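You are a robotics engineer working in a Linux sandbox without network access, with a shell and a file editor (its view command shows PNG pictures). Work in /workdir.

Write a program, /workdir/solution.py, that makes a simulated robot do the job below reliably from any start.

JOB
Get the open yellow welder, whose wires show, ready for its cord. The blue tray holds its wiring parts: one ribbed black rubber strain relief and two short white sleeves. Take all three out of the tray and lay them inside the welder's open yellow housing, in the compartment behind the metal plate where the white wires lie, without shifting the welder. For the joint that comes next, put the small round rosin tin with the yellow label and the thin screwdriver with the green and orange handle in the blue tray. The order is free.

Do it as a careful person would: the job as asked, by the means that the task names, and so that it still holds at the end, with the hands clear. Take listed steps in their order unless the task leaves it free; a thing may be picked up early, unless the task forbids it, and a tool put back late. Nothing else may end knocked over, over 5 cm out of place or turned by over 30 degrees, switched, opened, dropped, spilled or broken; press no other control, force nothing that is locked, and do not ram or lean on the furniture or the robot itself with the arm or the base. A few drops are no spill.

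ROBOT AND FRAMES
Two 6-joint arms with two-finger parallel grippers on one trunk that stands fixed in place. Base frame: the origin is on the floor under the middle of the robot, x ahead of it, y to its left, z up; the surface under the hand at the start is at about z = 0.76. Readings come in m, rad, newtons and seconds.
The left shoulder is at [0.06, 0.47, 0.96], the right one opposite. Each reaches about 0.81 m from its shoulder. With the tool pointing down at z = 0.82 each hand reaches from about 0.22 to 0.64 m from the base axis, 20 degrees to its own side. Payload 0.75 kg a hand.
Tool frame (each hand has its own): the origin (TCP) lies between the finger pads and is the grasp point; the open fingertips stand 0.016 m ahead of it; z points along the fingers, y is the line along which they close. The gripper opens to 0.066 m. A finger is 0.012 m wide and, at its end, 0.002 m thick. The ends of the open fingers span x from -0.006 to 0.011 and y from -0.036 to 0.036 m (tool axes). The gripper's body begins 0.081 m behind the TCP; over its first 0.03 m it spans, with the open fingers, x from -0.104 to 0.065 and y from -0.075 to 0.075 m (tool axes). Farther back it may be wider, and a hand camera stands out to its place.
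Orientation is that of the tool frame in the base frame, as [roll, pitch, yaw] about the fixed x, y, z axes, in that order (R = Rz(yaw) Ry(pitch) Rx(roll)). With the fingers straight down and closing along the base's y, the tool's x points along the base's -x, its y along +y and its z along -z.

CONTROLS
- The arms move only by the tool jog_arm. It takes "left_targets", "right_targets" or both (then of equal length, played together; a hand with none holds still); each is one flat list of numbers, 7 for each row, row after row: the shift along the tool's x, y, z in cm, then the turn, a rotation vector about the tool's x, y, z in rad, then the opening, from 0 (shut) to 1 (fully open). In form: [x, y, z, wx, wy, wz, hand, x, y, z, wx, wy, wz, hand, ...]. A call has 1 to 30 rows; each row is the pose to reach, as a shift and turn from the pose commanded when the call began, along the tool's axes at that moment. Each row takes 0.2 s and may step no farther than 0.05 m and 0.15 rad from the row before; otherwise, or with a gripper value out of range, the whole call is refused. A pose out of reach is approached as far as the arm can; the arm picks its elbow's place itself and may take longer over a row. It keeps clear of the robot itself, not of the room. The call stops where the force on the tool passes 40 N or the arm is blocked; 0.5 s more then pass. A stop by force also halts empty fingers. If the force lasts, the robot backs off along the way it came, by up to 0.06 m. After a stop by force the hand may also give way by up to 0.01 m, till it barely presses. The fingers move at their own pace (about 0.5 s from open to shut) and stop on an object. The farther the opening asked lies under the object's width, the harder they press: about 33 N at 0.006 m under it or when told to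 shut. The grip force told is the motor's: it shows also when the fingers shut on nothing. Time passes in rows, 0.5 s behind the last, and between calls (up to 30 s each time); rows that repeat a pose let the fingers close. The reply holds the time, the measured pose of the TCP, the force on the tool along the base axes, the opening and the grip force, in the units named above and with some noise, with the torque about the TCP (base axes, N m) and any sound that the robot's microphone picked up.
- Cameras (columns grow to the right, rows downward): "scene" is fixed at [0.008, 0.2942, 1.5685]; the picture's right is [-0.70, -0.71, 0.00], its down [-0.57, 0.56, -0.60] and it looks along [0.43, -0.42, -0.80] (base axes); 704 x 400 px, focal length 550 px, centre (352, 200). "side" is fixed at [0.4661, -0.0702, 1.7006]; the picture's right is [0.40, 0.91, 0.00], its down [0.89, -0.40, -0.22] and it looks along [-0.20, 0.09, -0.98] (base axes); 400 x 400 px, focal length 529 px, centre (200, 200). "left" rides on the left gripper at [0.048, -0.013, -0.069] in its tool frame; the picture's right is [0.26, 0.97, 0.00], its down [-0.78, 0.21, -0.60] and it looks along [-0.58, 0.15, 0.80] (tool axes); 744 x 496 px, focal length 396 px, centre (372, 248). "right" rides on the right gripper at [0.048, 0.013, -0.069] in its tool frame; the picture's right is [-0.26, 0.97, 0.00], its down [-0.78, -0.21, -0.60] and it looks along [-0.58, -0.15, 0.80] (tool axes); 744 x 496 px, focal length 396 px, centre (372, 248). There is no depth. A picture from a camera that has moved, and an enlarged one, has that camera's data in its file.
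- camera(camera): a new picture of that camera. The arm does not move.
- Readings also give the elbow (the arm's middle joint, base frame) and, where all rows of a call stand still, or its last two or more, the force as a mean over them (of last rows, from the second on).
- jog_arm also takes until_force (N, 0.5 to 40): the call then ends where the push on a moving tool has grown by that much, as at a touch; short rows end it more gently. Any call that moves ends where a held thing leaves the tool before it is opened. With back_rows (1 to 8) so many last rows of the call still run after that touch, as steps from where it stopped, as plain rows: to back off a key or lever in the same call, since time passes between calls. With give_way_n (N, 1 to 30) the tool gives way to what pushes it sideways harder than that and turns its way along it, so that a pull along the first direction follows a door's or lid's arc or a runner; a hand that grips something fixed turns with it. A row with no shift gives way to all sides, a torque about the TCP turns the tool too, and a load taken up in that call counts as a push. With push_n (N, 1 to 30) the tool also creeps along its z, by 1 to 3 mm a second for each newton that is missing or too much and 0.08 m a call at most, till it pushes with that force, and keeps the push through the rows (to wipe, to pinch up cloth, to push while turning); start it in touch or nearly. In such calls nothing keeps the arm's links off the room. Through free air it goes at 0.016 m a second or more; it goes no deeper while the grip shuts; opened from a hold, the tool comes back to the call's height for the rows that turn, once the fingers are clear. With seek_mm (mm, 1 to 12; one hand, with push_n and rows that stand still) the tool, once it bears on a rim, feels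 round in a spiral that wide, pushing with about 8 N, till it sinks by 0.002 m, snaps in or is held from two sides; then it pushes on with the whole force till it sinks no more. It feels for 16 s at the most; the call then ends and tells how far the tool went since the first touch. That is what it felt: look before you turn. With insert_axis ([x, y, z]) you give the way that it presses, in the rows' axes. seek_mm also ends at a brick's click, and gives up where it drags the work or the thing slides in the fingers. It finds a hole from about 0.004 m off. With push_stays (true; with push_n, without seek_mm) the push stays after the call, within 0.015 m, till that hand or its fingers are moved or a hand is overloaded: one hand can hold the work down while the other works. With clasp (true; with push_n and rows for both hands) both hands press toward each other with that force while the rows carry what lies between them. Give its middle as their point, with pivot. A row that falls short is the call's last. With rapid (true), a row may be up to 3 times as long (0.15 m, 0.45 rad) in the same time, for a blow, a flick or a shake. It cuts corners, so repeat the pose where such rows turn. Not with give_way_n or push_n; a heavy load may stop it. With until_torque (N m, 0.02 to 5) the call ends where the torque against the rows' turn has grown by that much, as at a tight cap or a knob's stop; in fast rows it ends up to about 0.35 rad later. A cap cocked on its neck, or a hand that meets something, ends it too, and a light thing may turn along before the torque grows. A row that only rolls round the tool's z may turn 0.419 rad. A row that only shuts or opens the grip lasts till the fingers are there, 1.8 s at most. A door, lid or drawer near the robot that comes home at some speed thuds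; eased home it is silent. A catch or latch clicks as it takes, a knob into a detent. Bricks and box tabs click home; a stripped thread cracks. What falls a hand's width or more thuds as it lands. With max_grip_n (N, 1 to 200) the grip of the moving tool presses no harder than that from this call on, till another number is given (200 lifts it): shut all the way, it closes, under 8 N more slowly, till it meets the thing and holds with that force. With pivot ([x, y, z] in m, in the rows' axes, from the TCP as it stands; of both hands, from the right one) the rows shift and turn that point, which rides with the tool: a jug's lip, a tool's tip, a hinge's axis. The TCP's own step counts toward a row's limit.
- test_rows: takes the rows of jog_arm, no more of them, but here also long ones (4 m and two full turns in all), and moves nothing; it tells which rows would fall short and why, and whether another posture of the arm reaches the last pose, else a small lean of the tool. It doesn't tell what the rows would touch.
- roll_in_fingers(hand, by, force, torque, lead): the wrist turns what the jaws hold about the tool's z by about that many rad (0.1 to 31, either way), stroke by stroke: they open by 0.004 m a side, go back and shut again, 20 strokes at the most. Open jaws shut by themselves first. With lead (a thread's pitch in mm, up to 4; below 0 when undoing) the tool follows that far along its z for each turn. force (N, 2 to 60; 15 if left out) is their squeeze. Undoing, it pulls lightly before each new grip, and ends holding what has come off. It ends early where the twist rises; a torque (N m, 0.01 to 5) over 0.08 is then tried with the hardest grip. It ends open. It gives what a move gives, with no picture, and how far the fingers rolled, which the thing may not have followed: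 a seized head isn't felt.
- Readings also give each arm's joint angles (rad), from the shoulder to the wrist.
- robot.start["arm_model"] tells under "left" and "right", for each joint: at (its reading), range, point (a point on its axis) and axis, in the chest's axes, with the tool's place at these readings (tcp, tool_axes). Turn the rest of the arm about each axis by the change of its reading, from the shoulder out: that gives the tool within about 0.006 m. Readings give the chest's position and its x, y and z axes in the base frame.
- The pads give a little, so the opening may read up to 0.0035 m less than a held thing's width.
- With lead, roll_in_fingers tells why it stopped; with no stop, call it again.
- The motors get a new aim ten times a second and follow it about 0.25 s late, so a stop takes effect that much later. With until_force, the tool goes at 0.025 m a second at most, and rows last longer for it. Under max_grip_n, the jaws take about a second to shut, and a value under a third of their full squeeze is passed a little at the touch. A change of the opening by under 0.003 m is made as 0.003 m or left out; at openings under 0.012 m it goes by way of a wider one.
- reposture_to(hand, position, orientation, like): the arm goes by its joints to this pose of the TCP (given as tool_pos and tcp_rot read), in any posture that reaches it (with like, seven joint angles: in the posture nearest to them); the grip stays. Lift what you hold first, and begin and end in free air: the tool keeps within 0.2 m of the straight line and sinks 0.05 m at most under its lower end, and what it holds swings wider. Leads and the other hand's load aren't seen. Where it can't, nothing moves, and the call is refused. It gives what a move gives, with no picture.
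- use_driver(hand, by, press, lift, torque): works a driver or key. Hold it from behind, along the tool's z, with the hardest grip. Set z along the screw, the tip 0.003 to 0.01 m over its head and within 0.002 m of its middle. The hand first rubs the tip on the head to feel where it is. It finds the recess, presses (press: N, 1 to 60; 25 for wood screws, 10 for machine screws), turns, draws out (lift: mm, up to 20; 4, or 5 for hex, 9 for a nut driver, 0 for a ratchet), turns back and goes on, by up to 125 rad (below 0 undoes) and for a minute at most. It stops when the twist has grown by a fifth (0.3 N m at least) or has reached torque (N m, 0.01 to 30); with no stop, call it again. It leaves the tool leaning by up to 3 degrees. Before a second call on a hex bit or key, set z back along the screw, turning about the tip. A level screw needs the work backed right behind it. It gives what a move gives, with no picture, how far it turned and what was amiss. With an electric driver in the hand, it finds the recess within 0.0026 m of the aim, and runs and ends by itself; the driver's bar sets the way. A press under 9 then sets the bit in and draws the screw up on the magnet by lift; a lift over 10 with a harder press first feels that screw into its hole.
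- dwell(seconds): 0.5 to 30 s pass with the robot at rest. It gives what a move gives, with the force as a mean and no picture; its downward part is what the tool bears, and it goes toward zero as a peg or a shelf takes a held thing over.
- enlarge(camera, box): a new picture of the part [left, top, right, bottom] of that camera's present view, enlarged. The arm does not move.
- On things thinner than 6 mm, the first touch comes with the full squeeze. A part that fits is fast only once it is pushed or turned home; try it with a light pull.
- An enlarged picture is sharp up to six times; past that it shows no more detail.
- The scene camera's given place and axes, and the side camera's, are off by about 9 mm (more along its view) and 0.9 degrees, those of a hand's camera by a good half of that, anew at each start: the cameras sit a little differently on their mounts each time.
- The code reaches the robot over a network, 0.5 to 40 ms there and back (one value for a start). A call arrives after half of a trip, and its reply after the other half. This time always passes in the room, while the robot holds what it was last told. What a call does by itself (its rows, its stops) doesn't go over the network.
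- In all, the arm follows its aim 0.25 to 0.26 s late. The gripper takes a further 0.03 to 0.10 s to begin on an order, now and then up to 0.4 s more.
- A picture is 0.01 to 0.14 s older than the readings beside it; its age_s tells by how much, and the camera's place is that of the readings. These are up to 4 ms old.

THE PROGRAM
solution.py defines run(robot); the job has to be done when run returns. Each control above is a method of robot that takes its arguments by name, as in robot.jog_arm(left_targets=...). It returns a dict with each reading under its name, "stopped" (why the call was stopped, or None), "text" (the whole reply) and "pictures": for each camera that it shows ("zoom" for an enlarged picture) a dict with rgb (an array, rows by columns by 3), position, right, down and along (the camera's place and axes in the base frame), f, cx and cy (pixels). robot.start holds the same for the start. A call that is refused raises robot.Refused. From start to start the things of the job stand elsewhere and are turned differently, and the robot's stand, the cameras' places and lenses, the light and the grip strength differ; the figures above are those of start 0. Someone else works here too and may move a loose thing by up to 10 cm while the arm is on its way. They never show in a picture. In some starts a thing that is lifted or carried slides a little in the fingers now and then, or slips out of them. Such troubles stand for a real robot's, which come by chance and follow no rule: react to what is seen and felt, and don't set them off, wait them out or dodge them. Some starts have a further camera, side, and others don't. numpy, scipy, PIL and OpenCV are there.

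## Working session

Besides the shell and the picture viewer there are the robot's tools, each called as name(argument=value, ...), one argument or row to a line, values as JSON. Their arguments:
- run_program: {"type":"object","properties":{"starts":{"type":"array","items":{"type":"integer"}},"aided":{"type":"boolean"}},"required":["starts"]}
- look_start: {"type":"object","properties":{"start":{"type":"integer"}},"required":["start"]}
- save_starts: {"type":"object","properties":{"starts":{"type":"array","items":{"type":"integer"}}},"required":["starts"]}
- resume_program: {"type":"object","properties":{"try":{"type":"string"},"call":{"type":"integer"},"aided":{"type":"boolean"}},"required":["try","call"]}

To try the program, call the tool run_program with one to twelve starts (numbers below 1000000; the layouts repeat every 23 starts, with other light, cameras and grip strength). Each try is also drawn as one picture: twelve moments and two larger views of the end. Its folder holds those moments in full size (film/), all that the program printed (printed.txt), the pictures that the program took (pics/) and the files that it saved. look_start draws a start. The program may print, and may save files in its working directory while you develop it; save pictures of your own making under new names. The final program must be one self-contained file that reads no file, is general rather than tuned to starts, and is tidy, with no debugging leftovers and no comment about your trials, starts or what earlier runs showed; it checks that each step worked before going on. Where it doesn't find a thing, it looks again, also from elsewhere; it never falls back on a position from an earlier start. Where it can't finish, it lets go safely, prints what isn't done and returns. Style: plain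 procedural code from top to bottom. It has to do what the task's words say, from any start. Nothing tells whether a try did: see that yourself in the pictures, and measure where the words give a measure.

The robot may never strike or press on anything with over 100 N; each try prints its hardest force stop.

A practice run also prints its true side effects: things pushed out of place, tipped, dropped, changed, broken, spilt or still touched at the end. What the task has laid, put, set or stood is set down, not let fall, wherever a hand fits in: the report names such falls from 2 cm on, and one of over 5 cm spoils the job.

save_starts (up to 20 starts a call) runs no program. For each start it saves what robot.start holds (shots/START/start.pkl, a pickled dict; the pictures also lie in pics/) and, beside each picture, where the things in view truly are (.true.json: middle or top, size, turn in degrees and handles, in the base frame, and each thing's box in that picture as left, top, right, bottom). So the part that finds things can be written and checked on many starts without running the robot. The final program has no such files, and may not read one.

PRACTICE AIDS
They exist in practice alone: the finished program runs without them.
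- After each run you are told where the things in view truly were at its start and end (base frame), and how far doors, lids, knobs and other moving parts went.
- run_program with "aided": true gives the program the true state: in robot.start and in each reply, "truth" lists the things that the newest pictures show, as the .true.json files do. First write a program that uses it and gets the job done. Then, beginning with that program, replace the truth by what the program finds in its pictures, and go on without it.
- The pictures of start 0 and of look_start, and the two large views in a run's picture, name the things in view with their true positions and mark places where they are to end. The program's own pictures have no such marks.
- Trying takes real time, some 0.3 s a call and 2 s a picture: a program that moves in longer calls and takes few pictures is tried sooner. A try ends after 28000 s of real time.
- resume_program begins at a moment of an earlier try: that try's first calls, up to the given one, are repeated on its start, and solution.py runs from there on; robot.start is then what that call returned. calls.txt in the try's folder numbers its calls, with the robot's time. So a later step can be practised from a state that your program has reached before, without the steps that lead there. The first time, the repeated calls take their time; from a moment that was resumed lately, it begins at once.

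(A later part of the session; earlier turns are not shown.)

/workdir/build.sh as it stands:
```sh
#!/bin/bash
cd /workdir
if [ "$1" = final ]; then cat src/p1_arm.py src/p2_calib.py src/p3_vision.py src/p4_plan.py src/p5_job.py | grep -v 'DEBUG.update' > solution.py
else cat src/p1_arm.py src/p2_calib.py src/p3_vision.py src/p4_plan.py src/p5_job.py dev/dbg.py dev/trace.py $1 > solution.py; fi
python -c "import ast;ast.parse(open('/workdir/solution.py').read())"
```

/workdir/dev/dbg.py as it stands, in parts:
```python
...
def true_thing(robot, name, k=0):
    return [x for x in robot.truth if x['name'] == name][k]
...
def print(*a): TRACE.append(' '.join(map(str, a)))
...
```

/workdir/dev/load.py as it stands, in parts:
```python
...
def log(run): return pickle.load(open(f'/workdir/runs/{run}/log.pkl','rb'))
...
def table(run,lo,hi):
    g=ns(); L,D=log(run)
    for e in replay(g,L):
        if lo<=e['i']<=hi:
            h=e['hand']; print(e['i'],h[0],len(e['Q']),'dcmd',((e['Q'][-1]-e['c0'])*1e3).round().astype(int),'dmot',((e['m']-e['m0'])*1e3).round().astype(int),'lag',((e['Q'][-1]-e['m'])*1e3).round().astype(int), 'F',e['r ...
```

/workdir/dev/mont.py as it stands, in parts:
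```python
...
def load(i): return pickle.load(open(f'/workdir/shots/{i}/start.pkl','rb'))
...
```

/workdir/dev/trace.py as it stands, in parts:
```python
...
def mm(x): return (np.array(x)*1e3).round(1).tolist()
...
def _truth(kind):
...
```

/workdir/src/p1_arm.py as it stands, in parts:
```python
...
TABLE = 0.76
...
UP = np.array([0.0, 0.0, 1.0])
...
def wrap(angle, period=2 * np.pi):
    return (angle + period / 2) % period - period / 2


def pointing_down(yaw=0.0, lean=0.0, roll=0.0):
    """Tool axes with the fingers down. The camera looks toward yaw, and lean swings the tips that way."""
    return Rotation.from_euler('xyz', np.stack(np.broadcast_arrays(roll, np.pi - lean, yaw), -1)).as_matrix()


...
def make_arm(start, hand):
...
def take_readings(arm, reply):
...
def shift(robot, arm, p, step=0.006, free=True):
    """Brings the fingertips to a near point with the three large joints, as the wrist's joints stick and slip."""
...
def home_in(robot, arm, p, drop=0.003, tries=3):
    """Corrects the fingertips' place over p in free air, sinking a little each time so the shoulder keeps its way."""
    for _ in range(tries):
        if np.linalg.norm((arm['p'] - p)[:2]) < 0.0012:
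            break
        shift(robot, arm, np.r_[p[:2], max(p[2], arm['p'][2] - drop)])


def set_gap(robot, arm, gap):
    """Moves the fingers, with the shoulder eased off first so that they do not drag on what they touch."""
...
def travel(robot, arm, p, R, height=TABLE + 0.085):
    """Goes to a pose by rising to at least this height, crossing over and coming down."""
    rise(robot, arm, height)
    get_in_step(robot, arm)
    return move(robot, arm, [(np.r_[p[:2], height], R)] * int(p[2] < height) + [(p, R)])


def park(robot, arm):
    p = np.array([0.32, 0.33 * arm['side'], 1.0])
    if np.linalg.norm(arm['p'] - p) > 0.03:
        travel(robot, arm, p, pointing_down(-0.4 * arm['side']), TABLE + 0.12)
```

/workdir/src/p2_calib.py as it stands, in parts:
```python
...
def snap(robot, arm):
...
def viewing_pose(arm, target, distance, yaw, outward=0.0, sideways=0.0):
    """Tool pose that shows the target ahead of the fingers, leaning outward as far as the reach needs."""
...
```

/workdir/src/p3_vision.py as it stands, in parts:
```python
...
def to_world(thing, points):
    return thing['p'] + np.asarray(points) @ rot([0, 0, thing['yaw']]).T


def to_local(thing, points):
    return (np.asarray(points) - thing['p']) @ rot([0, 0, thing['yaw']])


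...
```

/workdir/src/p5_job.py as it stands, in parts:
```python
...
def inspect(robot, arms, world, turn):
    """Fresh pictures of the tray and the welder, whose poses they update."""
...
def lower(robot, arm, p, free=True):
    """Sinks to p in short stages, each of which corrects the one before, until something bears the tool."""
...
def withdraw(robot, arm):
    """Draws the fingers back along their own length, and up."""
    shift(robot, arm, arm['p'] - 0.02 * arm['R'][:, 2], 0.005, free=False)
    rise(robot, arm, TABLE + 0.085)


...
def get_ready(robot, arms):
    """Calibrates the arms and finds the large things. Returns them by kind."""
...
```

```bash
cd /workdir && python dev/t12.py 016_start1 156 169 -5.2 -2.5 | cut -c1-220; python dev/t12.py 016_start3 134 146 -0.5 6.0 | cut -c1-220; python -c "
import sys; sys.path.insert(0,'dev')
import load
load.table('016_start1',161,168); print(); load.table('016_start3',139,145)"
```

```text
156 4 tip [-191.1  -30.8   53.7] gap 0.0068 room 20.0 at [-80. -24.  14.] W [566.  33.] 1 [[-11, 18, 10, 101], [-10, 6, 11, 125]]
157 23 tip [-54.9  -1.3  54.7] gap 0.0068 room 20.0 at [-16. -24.  14.] W [566.  33.] 1 [[-37, -2, 56, 35], [-11, 18, 10, 101], [-10, 6, 11, 125]]
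158 2 tip [-53.9  -2.2  48.3] gap 0.0068 room 20.0 at [-16. -24.  14.] W [566.  33.] 1 [[-36, -2, 49, 35], [-11, 18, 10, 101], [-10, 6, 11, 125]]
159 4 tip [-54.1  -0.8  39.9] gap 0.0068 room 17.8 at [-60. -22.  31.] W [566.  33.] 1 [[-37, -1, 41, 34], [-11, 18, 10, 101], [-10, 6, 11, 125]]
160 3 tip [-54.6  -1.3  34.5] gap 0.0068 room 13.5 at [-63. -22.  31.] W [566.  33.] 1 [[-37, -2, 35, 34], [-11, 18, 10, 101], [-10, 6, 11, 125]]
161 3 tip [-52.9  -3.1  29.8] gap 0.0068 room 9.7 at [-63. -22.  31.] W [566.  33.] 1 [[-35, -4, 30, 34], [-11, 18, 10, 101], [-10, 6, 11, 125]]
162 2 tip [-53.4  -2.2  27.3] gap 0.0068 room 9.6 at [-63. -22.  31.] W [566.  33.] 1 [[-36, -2, 28, 34], [-11, 18, 10, 101], [-10, 6, 11, 125]]
163 6 tip [-47.   -3.9  27.2] gap 0.0068 room 8.0 at [-58. -22.  31.] W [567.  33.] 1 [[-30, -4, 28, 34], [-11, 18, 10, 101], [-10, 6, 11, 125]]
164 5 tip [-41.8  -3.2  26.6] gap 0.0068 room 9.3 at [-53. -22.  31.] W [574.  33.] 6 [[-24, -5, 28, 35], [-11, 18, 10, 102], [-10, 6, 11, 123]]
165 2 tip [-41.6  -2.7  27.9] gap 0.0068 room 10.2 at [-53. -22.  31.] W [574.  33.] 6 [[-23, -4, 29, 35], [-11, 18, 10, 102], [-10, 7, 11, 123]]
166 3 tip [-41.6  -2.7  27.9] gap 0.0129 room 7.5 at [-53. -22.  31.] W [574.  33.] 6 [[-22, 1, 21, 81], [-11, 18, 10, 102], [-10, 7, 11, 123]]
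167 5 tip [-49.3   2.4  40.5] gap 0.0129 room 16.8 at [-56.  22.  26.] W [574.  33.] 6 [[-19, 1, 19, 86], [-11, 18, 9, 104], [-6, 13, 10, 163]]
168 5 tip [-50.6   3.9  79.7] gap 0.0129 room 20.0 at [-16. -24.  14.] W [574.  33.] 6 [[-19, 1, 19, 86], [-11, 18, 9, 104], [-6, 13, 10, 163]]
169 2 tip [-50.2   3.   85.9] gap 0.0129 room 20.0 at [-16. -24.  14.] W [574.  33.] 6 [[-19, 1, 19, 86], [-11, 18, 9, 104], [-6, 13, 10, 163]]
134 4 tip [-130.6  -40.5   55.4] gap 0.007 room 20.0 at [-20. -24.  14.] W [500.  36.] 0 [[-12, -6, 12, 155], [-14, 2, 12, 35]]
135 23 tip [-53.4   0.8  55.8] gap 0.007 room 20.0 at [-16. -24.  14.] W [500.  36.] 0 [[-36, 0, 56, 33], [-12, -6, 12, 155], [-14, 2, 12, 35]]
136 3 tip [-52.8   0.3  47.9] gap 0.007 room 20.0 at [-16. -24.  14.] W [500.  36.] 0 [[-35, 0, 49, 33], [-12, -6, 12, 155], [-14, 2, 12, 35]]
137 4 tip [-53.2   0.6  39.6] gap 0.007 room 17.7 at [-60. -22.  31.] W [500.  36.] 0 [[-36, 0, 40, 34], [-12, -6, 12, 155], [-14, 2, 12, 35]]
138 3 tip [-52.7   0.3  31.1] gap 0.007 room 12.1 at [-60. -22.  31.] W [500.  36.] 0 [[-35, 0, 32, 34], [-12, -6, 12, 155], [-14, 2, 12, 35]]
139 2 tip [-53.3   0.9  28.5] gap 0.007 room 11.4 at [-63. -22.  31.] W [500.  36.] 0 [[-36, 1, 29, 34], [-12, -6, 12, 155], [-14, 2, 12, 35]]
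140 5 tip [-40.8   0.8  25.3] gap 0.007 room 9.8 at [-50. -22.  31.] W [500.  36.] 0 [[-23, 1, 26, 34], [-12, -6, 12, 155], [-14, 2, 12, 35]]
141 5 tip [-26.3   0.5  21.2] gap 0.007 room 7.4 at [-38. -22.  31.] W [500.  36.] 0 [[-9, 1, 22, 33], [-12, -6, 12, 155], [-14, 2, 12, 35]]
142 2 tip [-26.    0.1  21.7] gap 0.007 room 7.3 at [-38. -22.  31.] W [500.  36.] 0 [[-8, 0, 22, 33], [-12, -6, 12, 155], [-14, 2, 12, 35]]
143 3 tip [-26.3   5.7  21.8] gap 0.013 room 1.4 at [-31.  31.  47.] W [500.  31.] 1 [[-5, 7, 16, 50], [-11, -5, 12, 156], [-11, 19, 9, 33]]
144 6 tip [-32.2   5.9  39.9] gap 0.013 room 8.9 at [-31.  31.  47.] W [500.  31.] 1 [[-5, 7, 16, 50], [-11, -5, 12, 156], [-11, 19, 9, 33]]
145 5 tip [-32.8   5.3  84. ] gap 0.013 room 20.0 at [-16. -24.  14.] W [500.  31.] 1 [[-5, 7, 16, 50], [-11, -5, 12, 156], [-11, 19, 9, 33]]
146 10 tip [-36.4  -2.9 157.9] gap 0.013 room 20.0 at [-31.  31.  44.] W [500.  31.] 1 [[-5, 7, 16, 50], [-11, -5, 12, 156], [-11, 19, 9, 33]]
161 l 3 dcmd [-2 10 -5 -2 -4  5] dmot [  0  20 -24   2   6   0] lag [  1 -13  -5  -3  -5   1] F [-17.4, 21.9, 2.7] 0.95 0.0068
162 l 2 dcmd [0 6 9 2 6 0] dmot [ 0  4 -1 -2  3  1] lag [  0 -11   5   0  -2   0] F [-3.1, 4.3, 3.7] 0.95 0.0068
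163 l 6 dcmd [-14  28 -57  -2   3   1] dmot [ -7  19 -35   1   3   1] lag [ -7  -2 -18  -2  -2   0] F [-17.9, 18.6, 5.3] 0.92 0.0068
164 l 5 dcmd [-14  33 -47   1   3   1] dmot [-13  33 -59   6   4  -5] lag [-8 -2 -6 -8 -3  6] F [-9.8, 8.5, 6.0] 0.86 0.0068
165 l 2 dcmd [  5 -38   1   6   4  -5] dmot [-1 -1 -4  1  7 -1] lag [ -2 -39  -1  -3  -6   2] F [-0.5, 1.0, -2.5] 0.85 0.0068
166 l 3 dcmd [0 0 0 0 0 0] dmot [0 0 0 0 0 0] lag [ -2 -39  -1  -3  -6   2] F [2.7, -3.6, -2.2] 0.85 0.0129
167 l 5 dcmd [  9 -72  65   1   7  -1] dmot [  5 -52  56   0   8   1] lag [  2 -60   9  -2  -7   0] F [17.7, -19.8, -6.6] 0.91 0.0129
168 l 5 dcmd [ -4 -42 -70  20 110 -34] dmot [  0 -46 -48  19 104 -33] lag [ -2 -57 -12   0  -1  -1] F [-1.5, 1.3, -8.8] 0.86 0.0129

139 l 2 dcmd [ 1  5 11 -3 -3  3] dmot [ 0  4  1  2  0 -2] lag [ 0 -7 -4 -2  0  2] F [3.0, -2.5, 5.5] 1.11 0.007
140 l 5 dcmd [-22  30 -56   2   0  -2] dmot [-17  29 -44  -1   2   1] lag [ -5  -5 -16   1  -2  -1] F [-13.2, 16.5, 3.3] 1.06 0.007
141 l 5 dcmd [-18  33 -49  -1   2   1] dmot [-18  34 -50  -2  -2   3] lag [ -5  -6 -15   2   2  -3] F [-14.9, 18.9, 2.0] 1.01 0.007
142 l 2 dcmd [  3 -34   5  -2  -2   3] dmot [ 0  0 -2  2  0 -2] lag [ -1 -40  -8  -2   0   2] F [11.8, -17.7, -4.3] 1.01 0.007
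143 l 3 dcmd [0 0 0 0 0 0] dmot [-1  1 -2  1  4  1] lag [  0 -41  -6  -3  -4   1] F [-5.1, 7.9, -4.8] 1.01 0.013
144 l 6 dcmd [ 10 -63  45   2   4  -1] dmot [  9 -51  38  -2   6   1] lag [  1 -53   1   2  -6  -1] F [16.4, -19.6, -5.8] 1.05 0.013
145 l 5 dcmd [ -2 -54 -63  15 110 -34] dmot [ -1 -55 -49  21 101 -33] lag [ -1 -51 -12  -4   3  -2] F [-0.3, -0.2, -8.9] 1.0 0.013
```

```bash
cd /workdir && cat dev/e9.py; echo; sed -n 138,148p runs/016_start3/calls.txt | cut -c1-400; python - <<'E'
import sys; sys.path.insert(0,'dev')
from load import *
L,D=log('016_start3')
for i in (142,143):
    print(L[i][1]); print(L[i][2]['text'][:900])
    for t in L[i][2]['truth']: print({k:v for k,v in t.items() if k not in('box','boxes')})
E
```

```text
def _run(robot):
    arms=[make_arm(robot.start,h) for h in ('left','right')]
    world=get_ready(robot,arms); a=arms[0]; W=world['welder']
    def tw():
        t=true_thing(robot,'open welder'); return t['foot_top_z'][1]
    V=look(robot,a,[world['tray']['p'],W['p']]); parts=parts_in_tray(V,world)
    set_gap(robot,a,0.0); a['gap_asked']=0.001
    for u,v,yaw in [(-60,0,0),(-48,-7,0),(-48,7,0),(-48,13,0),(-40,0,-1.57),(-33,0,-1.57),(-29,0,-1.57),(-25,0,-1.57),(-20,0,-1.57),(-20,7,0)]:
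        p=to_world(W,[u*1e-3,v*1e-3,0.02]); R=pointing_down(W['yaw']+yaw,0)
        travel(robot,a,p+UP*0.025,R,TABLE+0.045); shift(robot,a,p+UP*0.014); home_in(robot,a,p+UP*0.01); out=[]; t0=tw()
        for k in range(16):
            z0=a['p'][2]; shift(robot,a,np.r_[p[:2],z0-0.002],free=False); out.append(round(float(a['p'][2]-TABLE)*1e3,1))
            if len(out)>3 and out[-4]-out[-1]<1.2 or abs(tw()-t0)>0.0015: break
        print(' probe',u,v,out[-5:],mm(to_local(W,a['p']))[:2],round(tw()-t0,3),round(float(stretch(a,p,R)),2))
        shift(robot,a,a['p']+UP*0.02,free=False)
    spots=[to_world(W,[-0.055,0,0.024]),world['tray']['p']+[0.075,-0.07,0.004],world['tray']['p']+[0.06,-0.1,0.004]]
    for i,part in enumerate(parts):
        held=pick_up(robot,a,world,part,parts[i+1:],TABLE+0.043,True)
        if held: set_down(robot,a,world,held,{'p':spots[i]+UP*0.004,'R':pointing_down(0 if i==0 else -0.7,0.5),'way':np.zeros(3)},TABLE+0.043)
    V=look(robot,a,[world['tray']['p'],W['p']])+look(robot,a,[spots[2]])+look(robot,a,[spots[2]],0.8,0.17)
    print([(t['name'][:9],mm(t['centre']),t['yaw'],t.get('tilt'),t.get('foot_top_z')) for t in robot.truth if t['name'] in ('insulating sleeve','spare strain relief')])
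    DEBUG['V']=V
    park(robot,a)

138 235.2 s jog_arm
139 236.2 s jog_arm
140 237.7 s jog_arm
141 239.3 s jog_arm
142 240.3 s jog_arm
143 241.7 s jog_arm
144 243.4 s jog_arm
145 245.0 s jog_arm
146 247.5 s jog_arm
147 247.6 s camera
148 249.3 s jog_arm
{'left_targets': [-0.38012020769662025, -0.23753675678676606, -0.8652716661043693, 0.011409814929872735, -0.010595144827714653, -0.0025722054237290563, 0.0, -0.7514771602976781, -0.4640584098968651, -1.7365852563024322, 0.022840243768945192, -0.02116369358124539, -0.005160051790659172, 0.0]}
time: 240.3
left_tool_pos: [0.4685, 0.0291, 0.7996]
left_tcp_rot: [-3.131, 0.334, 3.108]
left_wrist_force: [11.8, -17.7, -4.3]
left_torque: [0.36, 0.15, 0.08]
left_finger_gap: 0.007
left_grasp_force: 32.8
left_joint angles: [0.904, 0.922, 0.0, 1.011, -0.293, 1.004, 1.002]
left_elbow: [0.2301, 0.254, 1.0939]
right_tool_pos: [0.3228, -0.3284, 1.0207]
right_tcp_rot: [3.142, 0.014, -2.74]
right_wrist_force: [11.7, 6.3, 2.0]
right_torque: [0.1, -0.25, 0.0]
right_finger_gap: 0.066
right_grasp_force: 0.0
right_joint angles: [0.494, -0.199, 0.0, 1.922, 0.0, 1.407, 0.093]
right_elbow: [0.059, -0.4699, 1.2661]
left joints allow a turn about the tool's z of: [4.014, -1.92]
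chest position: [0.0001, 0.0, 0.9602]
chest axes: [[1.0, 0.0, 0.0], [0.0, 1.0, 0.0], [0.0, 0.0, 1.0]]
{'name': 'spare strain relief', 'centre': [0.492, 0.036, 0.782], 'size': [0.044, 0.014, 0.016], 'yaw': 1.0, 'tilt': 33, 'foot_top_z': [0.769, 0.796]}
{'name': 'open welder', 'centre': [0.473, 0.063, 0.786], 'size': [0.301, 0.121, 0.052], 'yaw': -90.0, 'tilt': 7, 'foot_top_z': [0.742, 0.829]}
{'name': 'insulating sleeve', 'centre': [0.488, 0.03, 0.772], 'size': [0.025, 0.005, 0.005], 'yaw': 9.0, 'tilt': 155, 'foot_top_z': [0.766, 0.779]}
{'name': 'insulating sleeve', 'centre': [0.486, 0.038, 0.772], 'size': [0.025, 0.005, 0.005], 'yaw': -3.0, 'tilt': 35, 'foot_top_z': [0.765, 0.779]}
{'name': 'rosin tin', 'centre': [0.39, 0.14, 0.77], 'size': [0.06, 0.06, 0.02], 'yaw': -90.0, 'tilt': 0, 'foot_top_z': [0.76, 0.78]}
{'name': 'parts tray', 'centre': [0.365, 0.009, 0.772], 'size': [0.13, 0.09, 0.025], 'yaw': -90.0, 'tilt': 0, 'foot_top_z': [0.76, 0.785]}
{'name': 'small screwdriver', 'centre': [0.437, -0.217, 0.766], 'size': [0.139, 0.016, 0.016], 'yaw': -153.0, 'tilt': 2, 'foot_top_z': [0.755, 0.776]}
{'name': 'rosin tin lid', 'centre': [0.39, 0.14, 0.779], 'size': [0.066, 0.065, 0.008], 'yaw': -90.0, 'tilt': 0, 'foot_top_z': [0.775, 0.783]}
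{'name': 'short screw', 'centre': [0.635, 0.11, 0.762], 'size': [0.015, 0.006, 0.006], 'yaw': 20.0, 'tilt': 23, 'foot_top_z': [0.758, 0.767]}
{'name': 'housing cover', 'centre': [0.698, 0.144, 0.808], 'size': [0.148, 0.118, 0.026], 'yaw': -86.0, 'tilt': 7, 'foot_top_z': [0.787, 0.83]}
{'name': 'housing cover', 'centre': [0.767, -0.022, 0.773], 'size': [0.148, 0.118, 0.026], 'yaw': -82.0, 'tilt': 180, 'foot_top_z': [0.76, 0.786]}
{'name': 'heater plate', 'centre': [0.647, -0.209, 0.771], 'size': [0.144, 0.066, 0.024], 'yaw': -92.0, 'tilt': 2, 'foot_top_z': [0.756, 0.786]}
{'name': 'closed welder', 'centre': [0.694, 0.218, 0.786], 'size': [0.301, 0.121, 0.052], 'yaw': -86.0, 'tilt': 7, 'foot_top_z': [0.742, 0.829]}
{'name': 'heater plate', 'centre': [0.716, -0.227, 0.771], 'size': [0.144, 0.066, 0.024], 'yaw': -91.0, 'tilt': 2, 'foot_top_z': [0.756, 0.786]}
{'name': 'heater plate', 'centre': [0.784, -0.186, 0.771], 'size': [0.144, 0.066, 0.024], 'yaw': -88.0, 'tilt': 2, 'foot_top_z': [0.756, 0.786]}
{'left_targets': [-2.5587171270657905e-15, -1.6272197293186617e-16, -4.163336342344337e-15, 0.0, 0.0, 0.0, 0.196969696969697, -2.5587171270657905e-15, -1.6272197293186617e-16, -4.163336342344337e-15, 0.0, 0.0, 0.0, 0.196969696969697, -2.5587171270657905e-15, -1.6272197293186617e-16, -4.163336342344337e-15, 0.0, 0.0, 0.0, 0.196969696969697]}
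time: 241.7
left_tool_pos: [0.4686, 0.0297, 0.7997]
left_tcp_rot: [-3.133, 0.332, 3.11]
left_wrist_force: [-5.1, 7.9, -4.8]
left_mean force: [-0.83, 1.02, -4.58]
left_torque: [-0.42, -0.18, -0.05]
left_finger_gap: 0.013
left_grasp_force: 0.2
left_joint angles: [0.904, 0.922, 0.0, 1.009, -0.293, 1.007, 1.002]
left_elbow: [0.2301, 0.254, 1.0939]
right_tool_pos: [0.3228, -0.3284, 1.0207]
right_tcp_rot: [3.142, 0.014, -2.74]
right_wrist_force: [11.0, 6.2, 2.5]
right_mean force: [11.07, 6.42, 2.51]
right_torque: [0.1, -0.27, 0.03]
right_finger_gap: 0.066
right_grasp_force: 0.0
right_joint angles: [0.494, -0.199, 0.0, 1.922, 0.0, 1.407, 0.093]
right_elbow: [0.059, -0.4699, 1.2661]
left joints allow a turn about the tool's z of: [4.014, -1.92]
chest position: [0.0001, 0.0, 0.9602]
chest axes: [[1.0, 0.0, 0.0], [0.0, 1.0, 0.0], [0.0, 0.0, 1.0]]
{'name': 'spare strain relief', 'centre': [0.495, 0.038, 0.776], 'size': [0.044, 0.014, 0.016], 'yaw': -2.0, 'tilt': 50, 'foot_top_z': [0.765, 0.787]}
{'name': 'open welder', 'centre': [0.473, 0.058, 0.786], 'size': [0.301, 0.121, 0.052], 'yaw': -89.0, 'tilt': 7, 'foot_top_z': [0.742, 0.829]}
{'name': 'insulating sleeve', 'centre': [0.49, 0.026, 0.772], 'size': [0.025, 0.005, 0.005], 'yaw': 9.0, 'tilt': 156, 'foot_top_z': [0.766, 0.779]}
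{'name': 'insulating sleeve', 'centre': [0.489, 0.05, 0.769], 'size': [0.025, 0.005, 0.005], 'yaw': -1.0, 'tilt': 33, 'foot_top_z': [0.763, 0.776]}
{'name': 'rosin tin', 'centre': [0.39, 0.14, 0.77], 'size': [0.06, 0.06, 0.02], 'yaw': -90.0, 'tilt': 0, 'foot_top_z': [0.76, 0.78]}
{'name': 'parts tray', 'centre': [0.365, 0.009, 0.772], 'size': [0.13, 0.09, 0.025], 'yaw': -90.0, 'tilt': 0, 'foot_top_z': [0.76, 0.785]}
{'name': 'small screwdriver', 'centre': [0.437, -0.217, 0.766], 'size': [0.139, 0.016, 0.016], 'yaw': -153.0, 'tilt': 2, 'foot_top_z': [0.755, 0.776]}
{'name': 'rosin tin lid', 'centre': [0.39, 0.14, 0.779], 'size': [0.066, 0.065, 0.008], 'yaw': -90.0, 'tilt': 0, 'foot_top_z': [0.775, 0.783]}
{'name': 'short screw', 'centre': [0.635, 0.11, 0.762], 'size': [0.015, 0.006, 0.006], 'yaw': 20.0, 'tilt': 23, 'foot_top_z': [0.758, 0.767]}
{'name': 'housing cover', 'centre': [0.698, 0.144, 0.808], 'size': [0.148, 0.118, 0.026], 'yaw': -86.0, 'tilt': 7, 'foot_top_z': [0.787, 0.83]}
{'name': 'housing cover', 'centre': [0.767, -0.022, 0.773], 'size': [0.148, 0.118, 0.026], 'yaw': -82.0, 'tilt': 180, 'foot_top_z': [0.76, 0.786]}
{'name': 'heater plate', 'centre': [0.647, -0.209, 0.771], 'size': [0.144, 0.066, 0.024], 'yaw': -92.0, 'tilt': 2, 'foot_top_z': [0.756, 0.786]}
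{'name': 'closed welder', 'centre': [0.694, 0.218, 0.786], 'size': [0.301, 0.121, 0.052], 'yaw': -86.0, 'tilt': 7, 'foot_top_z': [0.742, 0.829]}
{'name': 'heater plate', 'centre': [0.716, -0.227, 0.771], 'size': [0.144, 0.066, 0.024], 'yaw': -91.0, 'tilt': 2, 'foot_top_z': [0.756, 0.786]}
{'name': 'heater plate', 'centre': [0.784, -0.186, 0.771], 'size': [0.144, 0.066, 0.024], 'yaw': -88.0, 'tilt': 2, 'foot_top_z': [0.756, 0.786]}
```

```bash
cd /workdir && cat > dev/x1.py <<'E'
def show(r):
    T={t['name']:t for t in r['truth']}
    print(r['time'],r['left_finger_gap'],r['left_tool_pos'],[(k[:6],T[k]['centre'],T[k]['yaw']) for k in ('open welder','spare strain relief')])
def run(robot):
    for gaps in ([0.002,0.004,0.006,0.008],[0.0105]*2,[0.013]*2,[0.016]*2,[0.019]*2,[0.022]*2,[0.025]*2):
        show(robot.jog_arm(left_targets=[x for g in gaps for x in [0,0,0,0,0,0,g/0.066]]))
E
cp dev/x1.py solution.py
```

```text
(no output)
```

resume_program(
  try="016_start3",
  call=142,
  aided=true,
)

```text
start 3: the program ran to its end; ended at 253 s after 7 calls; force stops 0; side effects: welder is still touched; picture: runs/017_start3/film.png
truly, at the start (base frame, m): spare strain relief middle [0.37, -0.02, 0.772], turned -90.0 degrees; open welder middle [0.473, 0.063, 0.786], turned -90.0 degrees; insulating sleeve middle [0.37, 0.01, 0.766], turned 0.0 degrees; insulating sleeve middle [0.37, 0.035, 0.766], turned 0.0 degrees; rosin tin middle [0.39, 0.14, 0.77], turned -90.0 degrees; parts tray middle [0.365, 0.009, 0.772], turned -90.0 degrees; small screwdriver middle [0.437, -0.217, 0.766], turned -153.0 degrees; rosin tin lid middle [0.39, 0.14, 0.779], turned -90.0 degrees; short screw middle [0.635, 0.11, 0.762], turned 20.0 degrees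; heater plate middle [0.647, -0.209, 0.771], turned -92.0 degrees; housing cover middle [0.698, 0.144, 0.808], turned -86.0 degrees
truly, at the end (base frame, m): spare strain relief middle [0.492, 0.041, 0.776], turned -5.0 degrees; open welder middle [0.472, 0.059, 0.786], turned -89.0 degrees; insulating sleeve middle [0.49, 0.029, 0.772], turned 9.0 degrees; insulating sleeve middle [0.49, 0.05, 0.77], turned -5.0 degrees; parts tray middle [0.365, 0.009, 0.772], turned -90.0 degrees; small screwdriver middle [0.437, -0.217, 0.766], turned -153.0 degrees; rosin tin lid middle [0.39, 0.14, 0.779], turned -90.0 degrees; short screw middle [0.635, 0.11, 0.762], turned 20.0 degrees; housing cover middle [0.698, 0.144, 0.808], turned -86.0 degrees; housing cover middle [0.767, -0.022, 0.773], turned -82.0 degrees; heater plate middle [0.647, -0.209, 0.771], turned -92.0 degrees; closed welder middle [0.694, 0.218, 0.786], turned -86.0 degrees; heater plate middle [0.716, -0.227, 0.771], turned -91.0 degrees; heater plate middle [0.784, -0.186, 0.771], turned -88.0 degrees
truly, parts that move: pliers handle turns from 0 (shut) to 28 (open) degrees: 0 at the start, 0 to 0 on the way, 0 at the end
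242.2 0.0089 [0.4691, 0.029, 0.7994] [('open w', [0.473, 0.059, 0.786], -89.0), ('spare ', [0.492, 0.036, 0.777], -1.0)]
243.7 0.0109 [0.469, 0.0299, 0.799] [('open w', [0.473, 0.059, 0.786], -89.0), ('spare ', [0.492, 0.036, 0.777], -1.0)]
244.7 0.0139 [0.4687, 0.0294, 0.799] [('open w', [0.473, 0.059, 0.786], -89.0), ('spare ', [0.492, 0.036, 0.777], -1.0)]
245.6 0.0169 [0.4692, 0.0297, 0.7991] [('open w', [0.473, 0.059, 0.786], -89.0), ('spare ', [0.492, 0.036, 0.777], -1.0)]
246.6 0.0182 [0.4683, 0.0299, 0.7994] [('open w', [0.472, 0.059, 0.786], -89.0), ('spare ', [0.492, 0.041, 0.776], -5.0)]
247.5 0.0184 [0.4683, 0.0299, 0.7994] [('open w', [0.472, 0.059, 0.786], -89.0), ('spare ', [0.492, 0.041, 0.776], -5.0)]
253.2 0.0186 [0.4685, 0.03, 0.7995] [('open w', [0.472, 0.059, 0.786], -89.0), ('spare ', [0.492, 0.041, 0.776], -5.0)]
```

```bash
cd /workdir && cat > dev/x1.py <<'E'
def run(robot):
    robot.camera(camera='left')
    robot.jog_arm(left_targets=[0,0,0,0,0,0,0.022/0.066]*2)
    robot.camera(camera='left')
    r=robot.camera(camera='scene'); p=r['pictures']['scene']
    import numpy as np
    d=np.array([0.475,0.035,0.79])-p['position']; u=p['cx']+p['f']*d@p['right']/(d@p['along']); v=p['cy']+p['f']*d@p['down']/(d@p['along'])
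    robot.enlarge(camera='scene',box=[int(u-50),int(v-35),int(u+50),int(v+35)])
E
cp dev/x1.py solution.py
```

```text
(no output)
```

resume_program(
  try="016_start3",
  call=142,
  aided=true,
)

```text
start 3: the program ran to its end; ended at 242 s after 5 calls; force stops 0; side effects: welder is still touched; picture: runs/018_start3/film.png
truly, at the start (base frame, m): spare strain relief middle [0.37, -0.02, 0.772], turned -90.0 degrees; open welder middle [0.473, 0.063, 0.786], turned -90.0 degrees; insulating sleeve middle [0.37, 0.01, 0.766], turned 0.0 degrees; insulating sleeve middle [0.37, 0.035, 0.766], turned 0.0 degrees; rosin tin middle [0.39, 0.14, 0.77], turned -90.0 degrees; parts tray middle [0.365, 0.009, 0.772], turned -90.0 degrees; small screwdriver middle [0.437, -0.217, 0.766], turned -153.0 degrees; rosin tin lid middle [0.39, 0.14, 0.779], turned -90.0 degrees; short screw middle [0.635, 0.11, 0.762], turned 20.0 degrees; heater plate middle [0.647, -0.209, 0.771], turned -92.0 degrees; housing cover middle [0.698, 0.144, 0.808], turned -86.0 degrees
truly, at the end (base frame, m): spare strain relief middle [0.493, 0.034, 0.778], turned 3.0 degrees; open welder middle [0.473, 0.059, 0.787], turned -89.0 degrees; insulating sleeve middle [0.491, 0.022, 0.773], turned 11.0 degrees; insulating sleeve middle [0.487, 0.042, 0.772], turned 0.0 degrees; rosin tin middle [0.39, 0.14, 0.77], turned -90.0 degrees; parts tray middle [0.365, 0.009, 0.772], turned -90.0 degrees; small screwdriver middle [0.437, -0.217, 0.766], turned -153.0 degrees; rosin tin lid middle [0.39, 0.14, 0.779], turned -90.0 degrees; housing cover middle [0.698, 0.144, 0.808], turned -86.0 degrees; housing cover middle [0.767, -0.022, 0.773], turned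 -82.0 degrees; heater plate middle [0.647, -0.209, 0.771], turned -92.0 degrees; closed welder middle [0.694, 0.218, 0.786], turned -86.0 degrees; heater plate middle [0.716, -0.227, 0.771], turned -91.0 degrees; heater plate middle [0.784, -0.186, 0.771], turned -88.0 degrees
```

```bash
cd /workdir && ls runs/018_start3/pics | tail -12
```

```text
172_left.json
172_left.png
174_left.json
174_left.png
175_scene.json
175_scene.png
176_zoom.json
176_zoom.png
```

```bash
cd /workdir && python - <<'E'
import cv2,numpy as np
a=cv2.imread('runs/018_start3/pics/172_left.png');b=cv2.imread('runs/018_start3/pics/174_left.png');c=cv2.imread('runs/018_start3/pics/176_zoom.png')
f=lambda i:cv2.resize(i[130:430,190:550],None,fx=1.8,fy=1.8,interpolation=cv2.INTER_CUBIC)
top=np.hstack([f(a),f(b)]); c=cv2.resize(c,(648,int(648*c.shape[0]/c.shape[1]))); c=np.hstack([c,c*0])
cv2.imwrite('view/a.png',np.vstack([top,c]))
E
```

```text
(no output)
```

View /workdir/view/a.png

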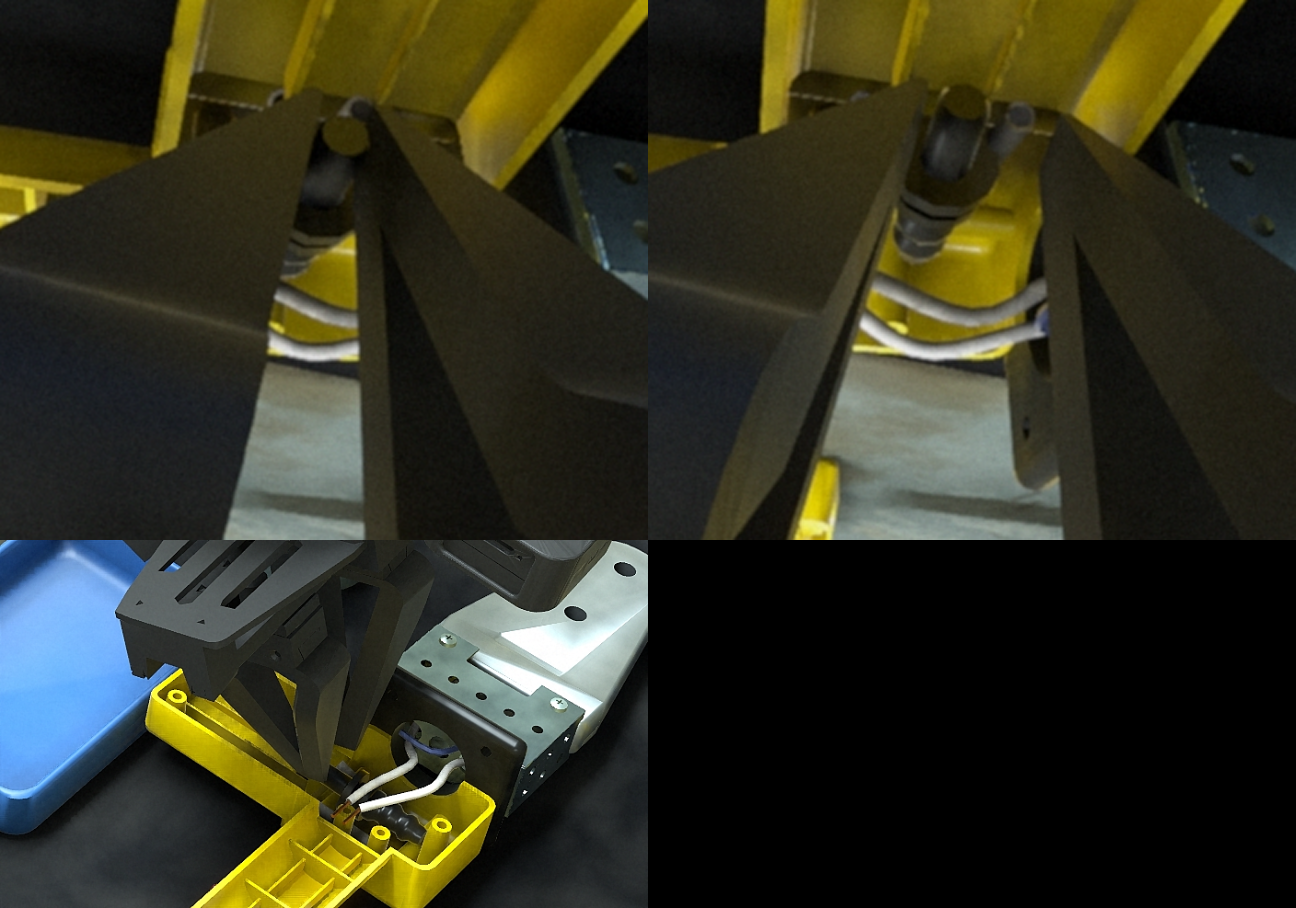

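```bash
cd /workdir && cat > dev/x2.py <<'E'
def _run(robot):
    arms=[make_arm(robot.start,h) for h in ('left','right')]
    world=get_ready(robot,arms); a=arms[0]
    V=inspect(robot,arms,world,0.0)
    off=(world['welder']['p']-_truth('welder')[0]['p'])
    def W(): w=_truth('welder')[0]; return dict(w,p=w['p']+off)
    def T(): w=_truth('tray')[0]; return dict(w,p=w['p']+off)
    set_gap(robot,a,0.0)
    for x in (-52,-42,-33,-26,-20):
        for z in (27,23,19):
            w=W(); p=to_world(w,[x*1e-3,0.0,z*1e-3]); R=pointing_down(w['yaw'],0.4)
            if z==27: travel(robot,a,p+UP*0.03,R,TABLE+0.06); shift(robot,a,p+UP*0.015)
            else: shift(robot,a,np.r_[p[:2],a['p'][2]],0.004)
            lower(robot,a,p); out=[]
            for way in (-1,1):
                for y in (9,14,18,22):
                    w=W(); shift(robot,a,to_world(w,[x*1e-3,way*y*1e-3,z*1e-3]),0.004,free=False)
                    if np.linalg.norm(W()['p']-w['p'])>0.0015: break
                out.append((mm(to_local(W(),a['p'])),round(np.degrees(W()['yaw'])),true_thing(robot,'open welder')['foot_top_z'][1]))
            print('probe',x,z,out)
        shift(robot,a,to_world(W(),[x*1e-3,0.0,0.024]),free=False); withdraw(robot,a)
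    for gaps in ([0.013]*3,[0.010]*3,[0.016]*3,[0.004,0.008,0.013,0.013]):
        t=T(); side=1 if gaps[0] in (0.013,0.016) else -1; p=to_world(t,[-0.035,side*0.028,0.016]); R=pointing_down(wrap(t['yaw'],np.pi),0.0)
        set_gap(robot,a,0.0); travel(robot,a,p+UP*0.03,R,TABLE+0.06); lower(robot,a,p)
        shift(robot,a,to_world(t,[-0.035,side*0.04,0.016]),0.003,free=False); set_gap(robot,a,0.0)
        b=to_local(T(),a['p'])
        for g in gaps:
            a['gap_asked']=g
        r=robot.jog_arm(left_targets=[x for g in gaps for x in [0,0,0,0,0,0,g/0.066]]); take_readings(a,r)
        print('open',gaps,mm(b),mm(to_local(T(),a['p'])),a['gap']); withdraw(robot,a)
    park(robot,a)
E
./build.sh dev/x2.py
```

```text
(no output)
```

run_program(
  starts=[3],
  aided=true,
)

```text
start 3: the program ran to its end; ended at 383 s after 234 calls; force stops 0; side effects: welder was pushed out of place; picture: runs/019_start3/film.png
truly, at the start (base frame, m): spare strain relief middle [0.37, -0.02, 0.772], turned -90.0 degrees; open welder middle [0.473, 0.063, 0.786], turned -90.0 degrees; insulating sleeve middle [0.37, 0.01, 0.766], turned 0.0 degrees; insulating sleeve middle [0.37, 0.035, 0.766], turned 0.0 degrees; rosin tin middle [0.39, 0.14, 0.77], turned -90.0 degrees; parts tray middle [0.365, 0.009, 0.772], turned -90.0 degrees; small screwdriver middle [0.437, -0.217, 0.766], turned -153.0 degrees; rosin tin lid middle [0.39, 0.14, 0.779], turned -90.0 degrees; short screw middle [0.635, 0.11, 0.762], turned 20.0 degrees; heater plate middle [0.647, -0.209, 0.771], turned -92.0 degrees; housing cover middle [0.698, 0.144, 0.808], turned -86.0 degrees
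truly, at the end (base frame, m): spare strain relief middle [0.372, -0.005, 0.771], turned -89.0 degrees; open welder middle [0.46, 0.156, 0.786], turned -92.0 degrees; insulating sleeve middle [0.369, 0.024, 0.766], turned 1.0 degrees; insulating sleeve middle [0.368, 0.049, 0.766], turned 1.0 degrees; rosin tin middle [0.369, 0.168, 0.77], turned -79.0 degrees; parts tray middle [0.363, 0.024, 0.772], turned -89.0 degrees; small screwdriver middle [0.437, -0.217, 0.766], turned -153.0 degrees; rosin tin lid middle [0.369, 0.168, 0.779], turned -79.0 degrees; short screw middle [0.66, 0.39, 0.762], turned 160.0 degrees; heater plate middle [0.647, -0.209, 0.771], turned -92.0 degrees
truly, parts that move: pliers handle turns from 0 (shut) to 28 (open) degrees: 0 at the start, 0 to 0 on the way, 0 at the end
-13.2, 19.8], 0, 0.829), ([-19.1, 3.2, 15.7], -2, 0.829)]
   ## call 188 parts tray moved [9.0, 4.0, -3.0]
open [0.013, 0.013, 0.013] [-35.8, 37.1, 16.2] [-34.3, 26.8, 16.2] 0.013
   ## call 199 parts tray moved [-2.0, 1.0, 1.0]
   ## call 202 parts tray moved [-9.0, 3.0, 3.0]
open [0.01, 0.01, 0.01] [-37.9, -36.5, 14.3] [-36.3, -25.7, 14.3] 0.01
   ## call 214 parts tray moved [2.0, 0.0, -1.0]
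   ## call 217 parts tray moved [10.0, 4.0, -5.0]
open [0.016, 0.016, 0.016] [-34.4, 36.3, 16.9] [-32.6, 25.5, 16.7] 0.016
   ## call 229 parts tray moved [-2.0, 1.0, 1.0]
   ## call 230 parts tray moved [-6.0, 2.0, 3.0]
open [0.004, 0.008, 0.013, 0.013] [-36.6, -37.5, 15.3] [-36.1, -30.1, 15.2] 0.013
```

```bash
cd /workdir && R=$(ls runs | tail -1); grep -E "^(probe|open|!!|Trace)" runs/$R/trace.txt | cut -c1-200
```

```text
probe -52 27 [([-51.6, -17.7, 27.4], 2, 0.829), ([-50.7, -10.3, 21.6], -4, 0.829)]
probe -52 23 [([-52.1, -11.2, 20.2], -5, 0.829), ([-51.0, -11.1, 20.6], -5, 0.829)]
probe -52 19 [([-51.2, -10.8, 19.2], -3, 0.829), ([-50.7, -10.2, 19.3], -1, 0.829)]
probe -42 27 [([-41.4, -16.6, 27.2], -1, 0.829), ([-43.3, 16.4, 24.5], -2, 0.829)]
probe -42 23 [([-41.8, -6.0, 22.1], -1, 0.829), ([-43.3, 15.4, 22.3], -2, 0.829)]
probe -42 19 [([-41.0, -5.1, 19.3], -1, 0.829), ([-41.1, 2.5, 17.1], -4, 0.829)]
probe -33 27 [([-32.8, -17.5, 28.1], -2, 0.829), ([-33.7, 16.8, 25.9], -3, 0.829)]
probe -33 23 [([-33.4, -6.3, 23.4], -3, 0.829), ([-33.9, 15.8, 22.2], -3, 0.829)]
probe -33 19 [([-33.1, -5.4, 20.1], -1, 0.829), ([-34.1, 2.0, 17.1], -3, 0.829)]
probe -26 27 [([-26.0, -17.0, 27.2], -1, 0.829), ([-26.2, 1.2, 23.4], -4, 0.829)]
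probe -26 23 [([-27.9, -6.6, 23.2], -3, 0.829), ([-26.9, 15.2, 20.9], -4, 0.829)]
probe -26 19 [([-24.6, -5.5, 19.8], -3, 0.829), ([-26.5, 2.9, 16.9], -4, 0.829)]
probe -20 27 [([-20.1, -16.9, 27.6], -3, 0.829), ([-20.8, 16.3, 24.9], -3, 0.829)]
probe -20 23 [([-19.5, -15.7, 24.6], -1, 0.829), ([-20.4, 15.2, 21.5], -2, 0.829)]
probe -20 19 [([-19.7, -13.2, 19.8], 0, 0.829), ([-19.1, 3.2, 15.7], -2, 0.829)]
open [0.013, 0.013, 0.013] [-35.8, 37.1, 16.2] [-34.3, 26.8, 16.2] 0.013
open [0.01, 0.01, 0.01] [-37.9, -36.5, 14.3] [-36.3, -25.7, 14.3] 0.01
open [0.016, 0.016, 0.016] [-34.4, 36.3, 16.9] [-32.6, 25.5, 16.7] 0.016
open [0.004, 0.008, 0.013, 0.013] [-36.6, -37.5, 15.3] [-36.1, -30.1, 15.2] 0.013
```

```bash
cd /workdir && cat > dev/x2.py <<'E'
def _run(robot):
    arms=[make_arm(robot.start,h) for h in ('left','right')]
    world=get_ready(robot,arms); a=arms[0]
    V=inspect(robot,arms,world,0.0)
    off=(world['welder']['p']-_truth('welder')[0]['p'])
    def W(): w=_truth('welder')[0]; return dict(w,p=w['p']+off)
    def tw(): return true_thing(robot,'open welder')['foot_top_z'][1]
    for yaw in (0,0.9,-0.9,-1.7):
        pose=viewing_pose(a,to_world(W(),[-0.025,0,0.02]),0.13,yaw)
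        if pose is not None and travel(robot,a,*pose): snap(robot,a)
    set_gap(robot,a,0.0)
    for u,v,yaw in [(-45,-8,0),(-45,5.5,0),(-45,-1,0),(-45,12,0),(-45,-14,0),(-68,-8,0),(-68,5.5,0),(-32,-8,0),(-32,5.5,0),(-32,-1,0),(-28,-8,-1.57),(-24,-8,-1.57),(-20,-8,-1.57),(-16,-6,-1.57),(-28,5,-1.57),(-24,5,-1.57),(-20,5,-1.57),(-16,5,-1.57),(-18,-1,0),(-18,6,0),(-18,11,0)]:
        w=W(); p=to_world(w,[u*1e-3,v*1e-3,0.02]); R=pointing_down(w['yaw']+yaw,0)
        travel(robot,a,p+UP*0.028,R,TABLE+0.048); shift(robot,a,p+UP*0.016); home_in(robot,a,p+UP*0.01); out=[]; t0=tw()
        for k in range(14):
            z0=a['p'][2]; shift(robot,a,np.r_[p[:2],z0-0.0025],free=False); out.append(round(float(a['p'][2]-TABLE)*1e3,1))
            if len(out)>3 and out[-4]-out[-1]<1.5 or abs(tw()-t0)>0.0015: break
        print('probe',u,v,yaw,out[-5:],mm(to_local(W(),a['p']))[:2],round(tw()-t0,3),mm(W()['p']-w['p'])[:2])
        shift(robot,a,a['p']+UP*0.025,free=False)
    park(robot,a)
E
./build.sh dev/x2.py
```

```text
(no output)
```

run_program(
  starts=[3],
  aided=true,
)

```text
start 3: the program ran to its end; ended at 433 s after 305 calls; force stops 1, the hardest at 40 N; side effects: none; picture: runs/020_start3/film.png
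truly, at the start (base frame, m): spare strain relief middle [0.37, -0.02, 0.772], turned -90.0 degrees; open welder middle [0.473, 0.063, 0.786], turned -90.0 degrees; insulating sleeve middle [0.37, 0.01, 0.766], turned 0.0 degrees; insulating sleeve middle [0.37, 0.035, 0.766], turned 0.0 degrees; rosin tin middle [0.39, 0.14, 0.77], turned -90.0 degrees; parts tray middle [0.365, 0.009, 0.772], turned -90.0 degrees; small screwdriver middle [0.437, -0.217, 0.766], turned -153.0 degrees; rosin tin lid middle [0.39, 0.14, 0.779], turned -90.0 degrees; short screw middle [0.635, 0.11, 0.762], turned 20.0 degrees; heater plate middle [0.647, -0.209, 0.771], turned -92.0 degrees; housing cover middle [0.698, 0.144, 0.808], turned -86.0 degrees
truly, at the end (base frame, m): spare strain relief middle [0.373, -0.02, 0.771], turned -90.0 degrees; open welder middle [0.474, 0.064, 0.786], turned -91.0 degrees; insulating sleeve middle [0.369, 0.011, 0.766], turned 0.0 degrees; insulating sleeve middle [0.369, 0.036, 0.766], turned 0.0 degrees; rosin tin middle [0.39, 0.14, 0.77], turned -90.0 degrees; parts tray middle [0.364, 0.009, 0.772], turned -90.0 degrees; small screwdriver middle [0.437, -0.217, 0.766], turned -153.0 degrees; rosin tin lid middle [0.39, 0.14, 0.779], turned -90.0 degrees; heater plate middle [0.647, -0.209, 0.771], turned -92.0 degrees
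truly, parts that move: pliers handle turns from 0 (shut) to 28 (open) degrees: 0 at the start, 0 to 0 on the way, 0 at the end
5 -1.57 [26.8, 22.2, 21.8, 16.6, 14.7] [-27.9, 6.6] -0.009 [0.0, -2.0]
probe -24 5 -1.57 [21.9, 18.9, 18.0, 20.0, 18.1] [-23.3, 3.8] 0.0 [0.0, 0.0]
probe -20 5 -1.57 [35.9, 32.4, 33.5, 33.7, 31.3] [-19.9, 5.0] 0.0 [0.0, 0.0]
probe -16 5 -1.57 [19.9, 17.4, 15.8, 12.7, 11.6] [-14.9, 3.8] 0.0 [0.0, 0.0]
probe -18 -1 0 [28.3, 26.5, 26.5, 25.9, 25.3] [-17.7, -1.4] 0.0 [0.0, 0.0]
probe -18 6 0 [16.3, 12.8, 12.4, 11.9, 11.7] [-18.0, 4.7] 0.0 [1.0, 0.0]
   ## call 299 open welder moved [0.0, 2.0, 1.0]
!! call 300 ['stopped in row 2 (left hand): the force on the tool passed its limit at 40 N (the readings are from after the ']
probe -18 11 0 [24.0, 17.2, 16.1, 13.4, 25.5] [-12.1, 5.0] 0.0 [-1.0, 1.0]
```

```bash
cd /workdir && R=$(ls runs | tail -1); grep -E "^(probe|open|!!|Trace)" runs/$R/trace.txt | cut -c1-200; python - $R <<'E'
import sys; sys.path.insert(0,'dev')
from load import *
import cv2
L,D=log(sys.argv[1]); S=[v for i,v in D['snaps']][-4:]
ims=[(255*(v['rgb'][:400,60:700]/255)**0.7).astype(np.uint8) for v in S]
cv2.imwrite('view/a.png',np.vstack([np.hstack(ims[:2]),np.hstack(ims[2:])])[...,::-1])
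E
```

```text
probe -45 -8 0 [26.8, 23.6, 22.8, 22.1, 18.3] [-43.0, -8.2] -0.01 [-3.0, -1.9]
probe -45 5.5 0 [19.4, 17.4, 16.2, 16.2, 16.2] [-44.3, 4.7] 0.0 [0.0, 0.0]
probe -45 -1 0 [26.7, 26.9, 27.1, 27.2] [-44.8, -0.8] 0.0 [0.0, 0.0]
probe -45 12 0 [36.9, 36.5, 36.5, 36.5] [-44.6, 11.8] 0.0 [0.0, 0.0]
probe -45 -14 0 [28.1, 26.0, 26.0, 26.0, 26.0] [-45.3, -13.9] 0.0 [0.0, 0.0]
probe -68 -8 0 [37.6, 37.3, 37.3, 37.3] [-67.9, -8.2] 0.0 [0.0, 0.0]
probe -68 5.5 0 [20.8, 18.5, 17.6, 17.5, 17.5] [-68.2, 5.4] 0.0 [0.0, 0.0]
probe -32 -8 0 [31.7, 25.6, 21.8, 21.9, 19.2] [-31.4, -7.9] -0.009 [1.0, -2.0]
probe -32 5.5 0 [21.6, 20.2, 18.0, 17.9, 14.6] [-31.4, 5.5] -0.009 [0.0, -1.0]
probe -32 -1 0 [25.4, 19.4, 17.9, 15.9, 11.7] [-31.2, -0.7] -0.017 [-0.5, -2.5]
probe -28 -8 -1.57 [33.5, 32.1, 31.9, 31.9, 31.9] [-28.2, -7.9] 0.0 [0.0, 0.0]
probe -24 -8 -1.57 [29.0, 26.6, 25.1, 23.6, 21.3] [-23.8, -8.8] -0.002 [-0.5, 0.6]
probe -20 -8 -1.57 [23.0, 20.3, 20.0, 20.1, 20.0] [-20.9, -7.3] 0.0 [0.5, 0.4]
probe -16 -6 -1.57 [18.6, 15.7, 14.7, 14.7, 14.7] [-15.9, -5.9] 0.0 [0.0, 0.0]
probe -28 5 -1.57 [26.8, 22.2, 21.8, 16.6, 14.7] [-27.9, 6.6] -0.009 [0.0, -2.0]
probe -24 5 -1.57 [21.9, 18.9, 18.0, 20.0, 18.1] [-23.3, 3.8] 0.0 [0.0, 0.0]
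probe -20 5 -1.57 [35.9, 32.4, 33.5, 33.7, 31.3] [-19.9, 5.0] 0.0 [0.0, 0.0]
probe -16 5 -1.57 [19.9, 17.4, 15.8, 12.7, 11.6] [-14.9, 3.8] 0.0 [0.0, 0.0]
probe -18 -1 0 [28.3, 26.5, 26.5, 25.9, 25.3] [-17.7, -1.4] 0.0 [0.0, 0.0]
probe -18 6 0 [16.3, 12.8, 12.4, 11.9, 11.7] [-18.0, 4.7] 0.0 [1.0, 0.0]
!! call 300 ['stopped in row 2 (left hand): the force on the tool passed its limit at 40 N (the readings are from after the ']
probe -18 11 0 [24.0, 17.2, 16.1, 13.4, 25.5] [-12.1, 5.0] 0.0 [-1.0, 1.0]
```

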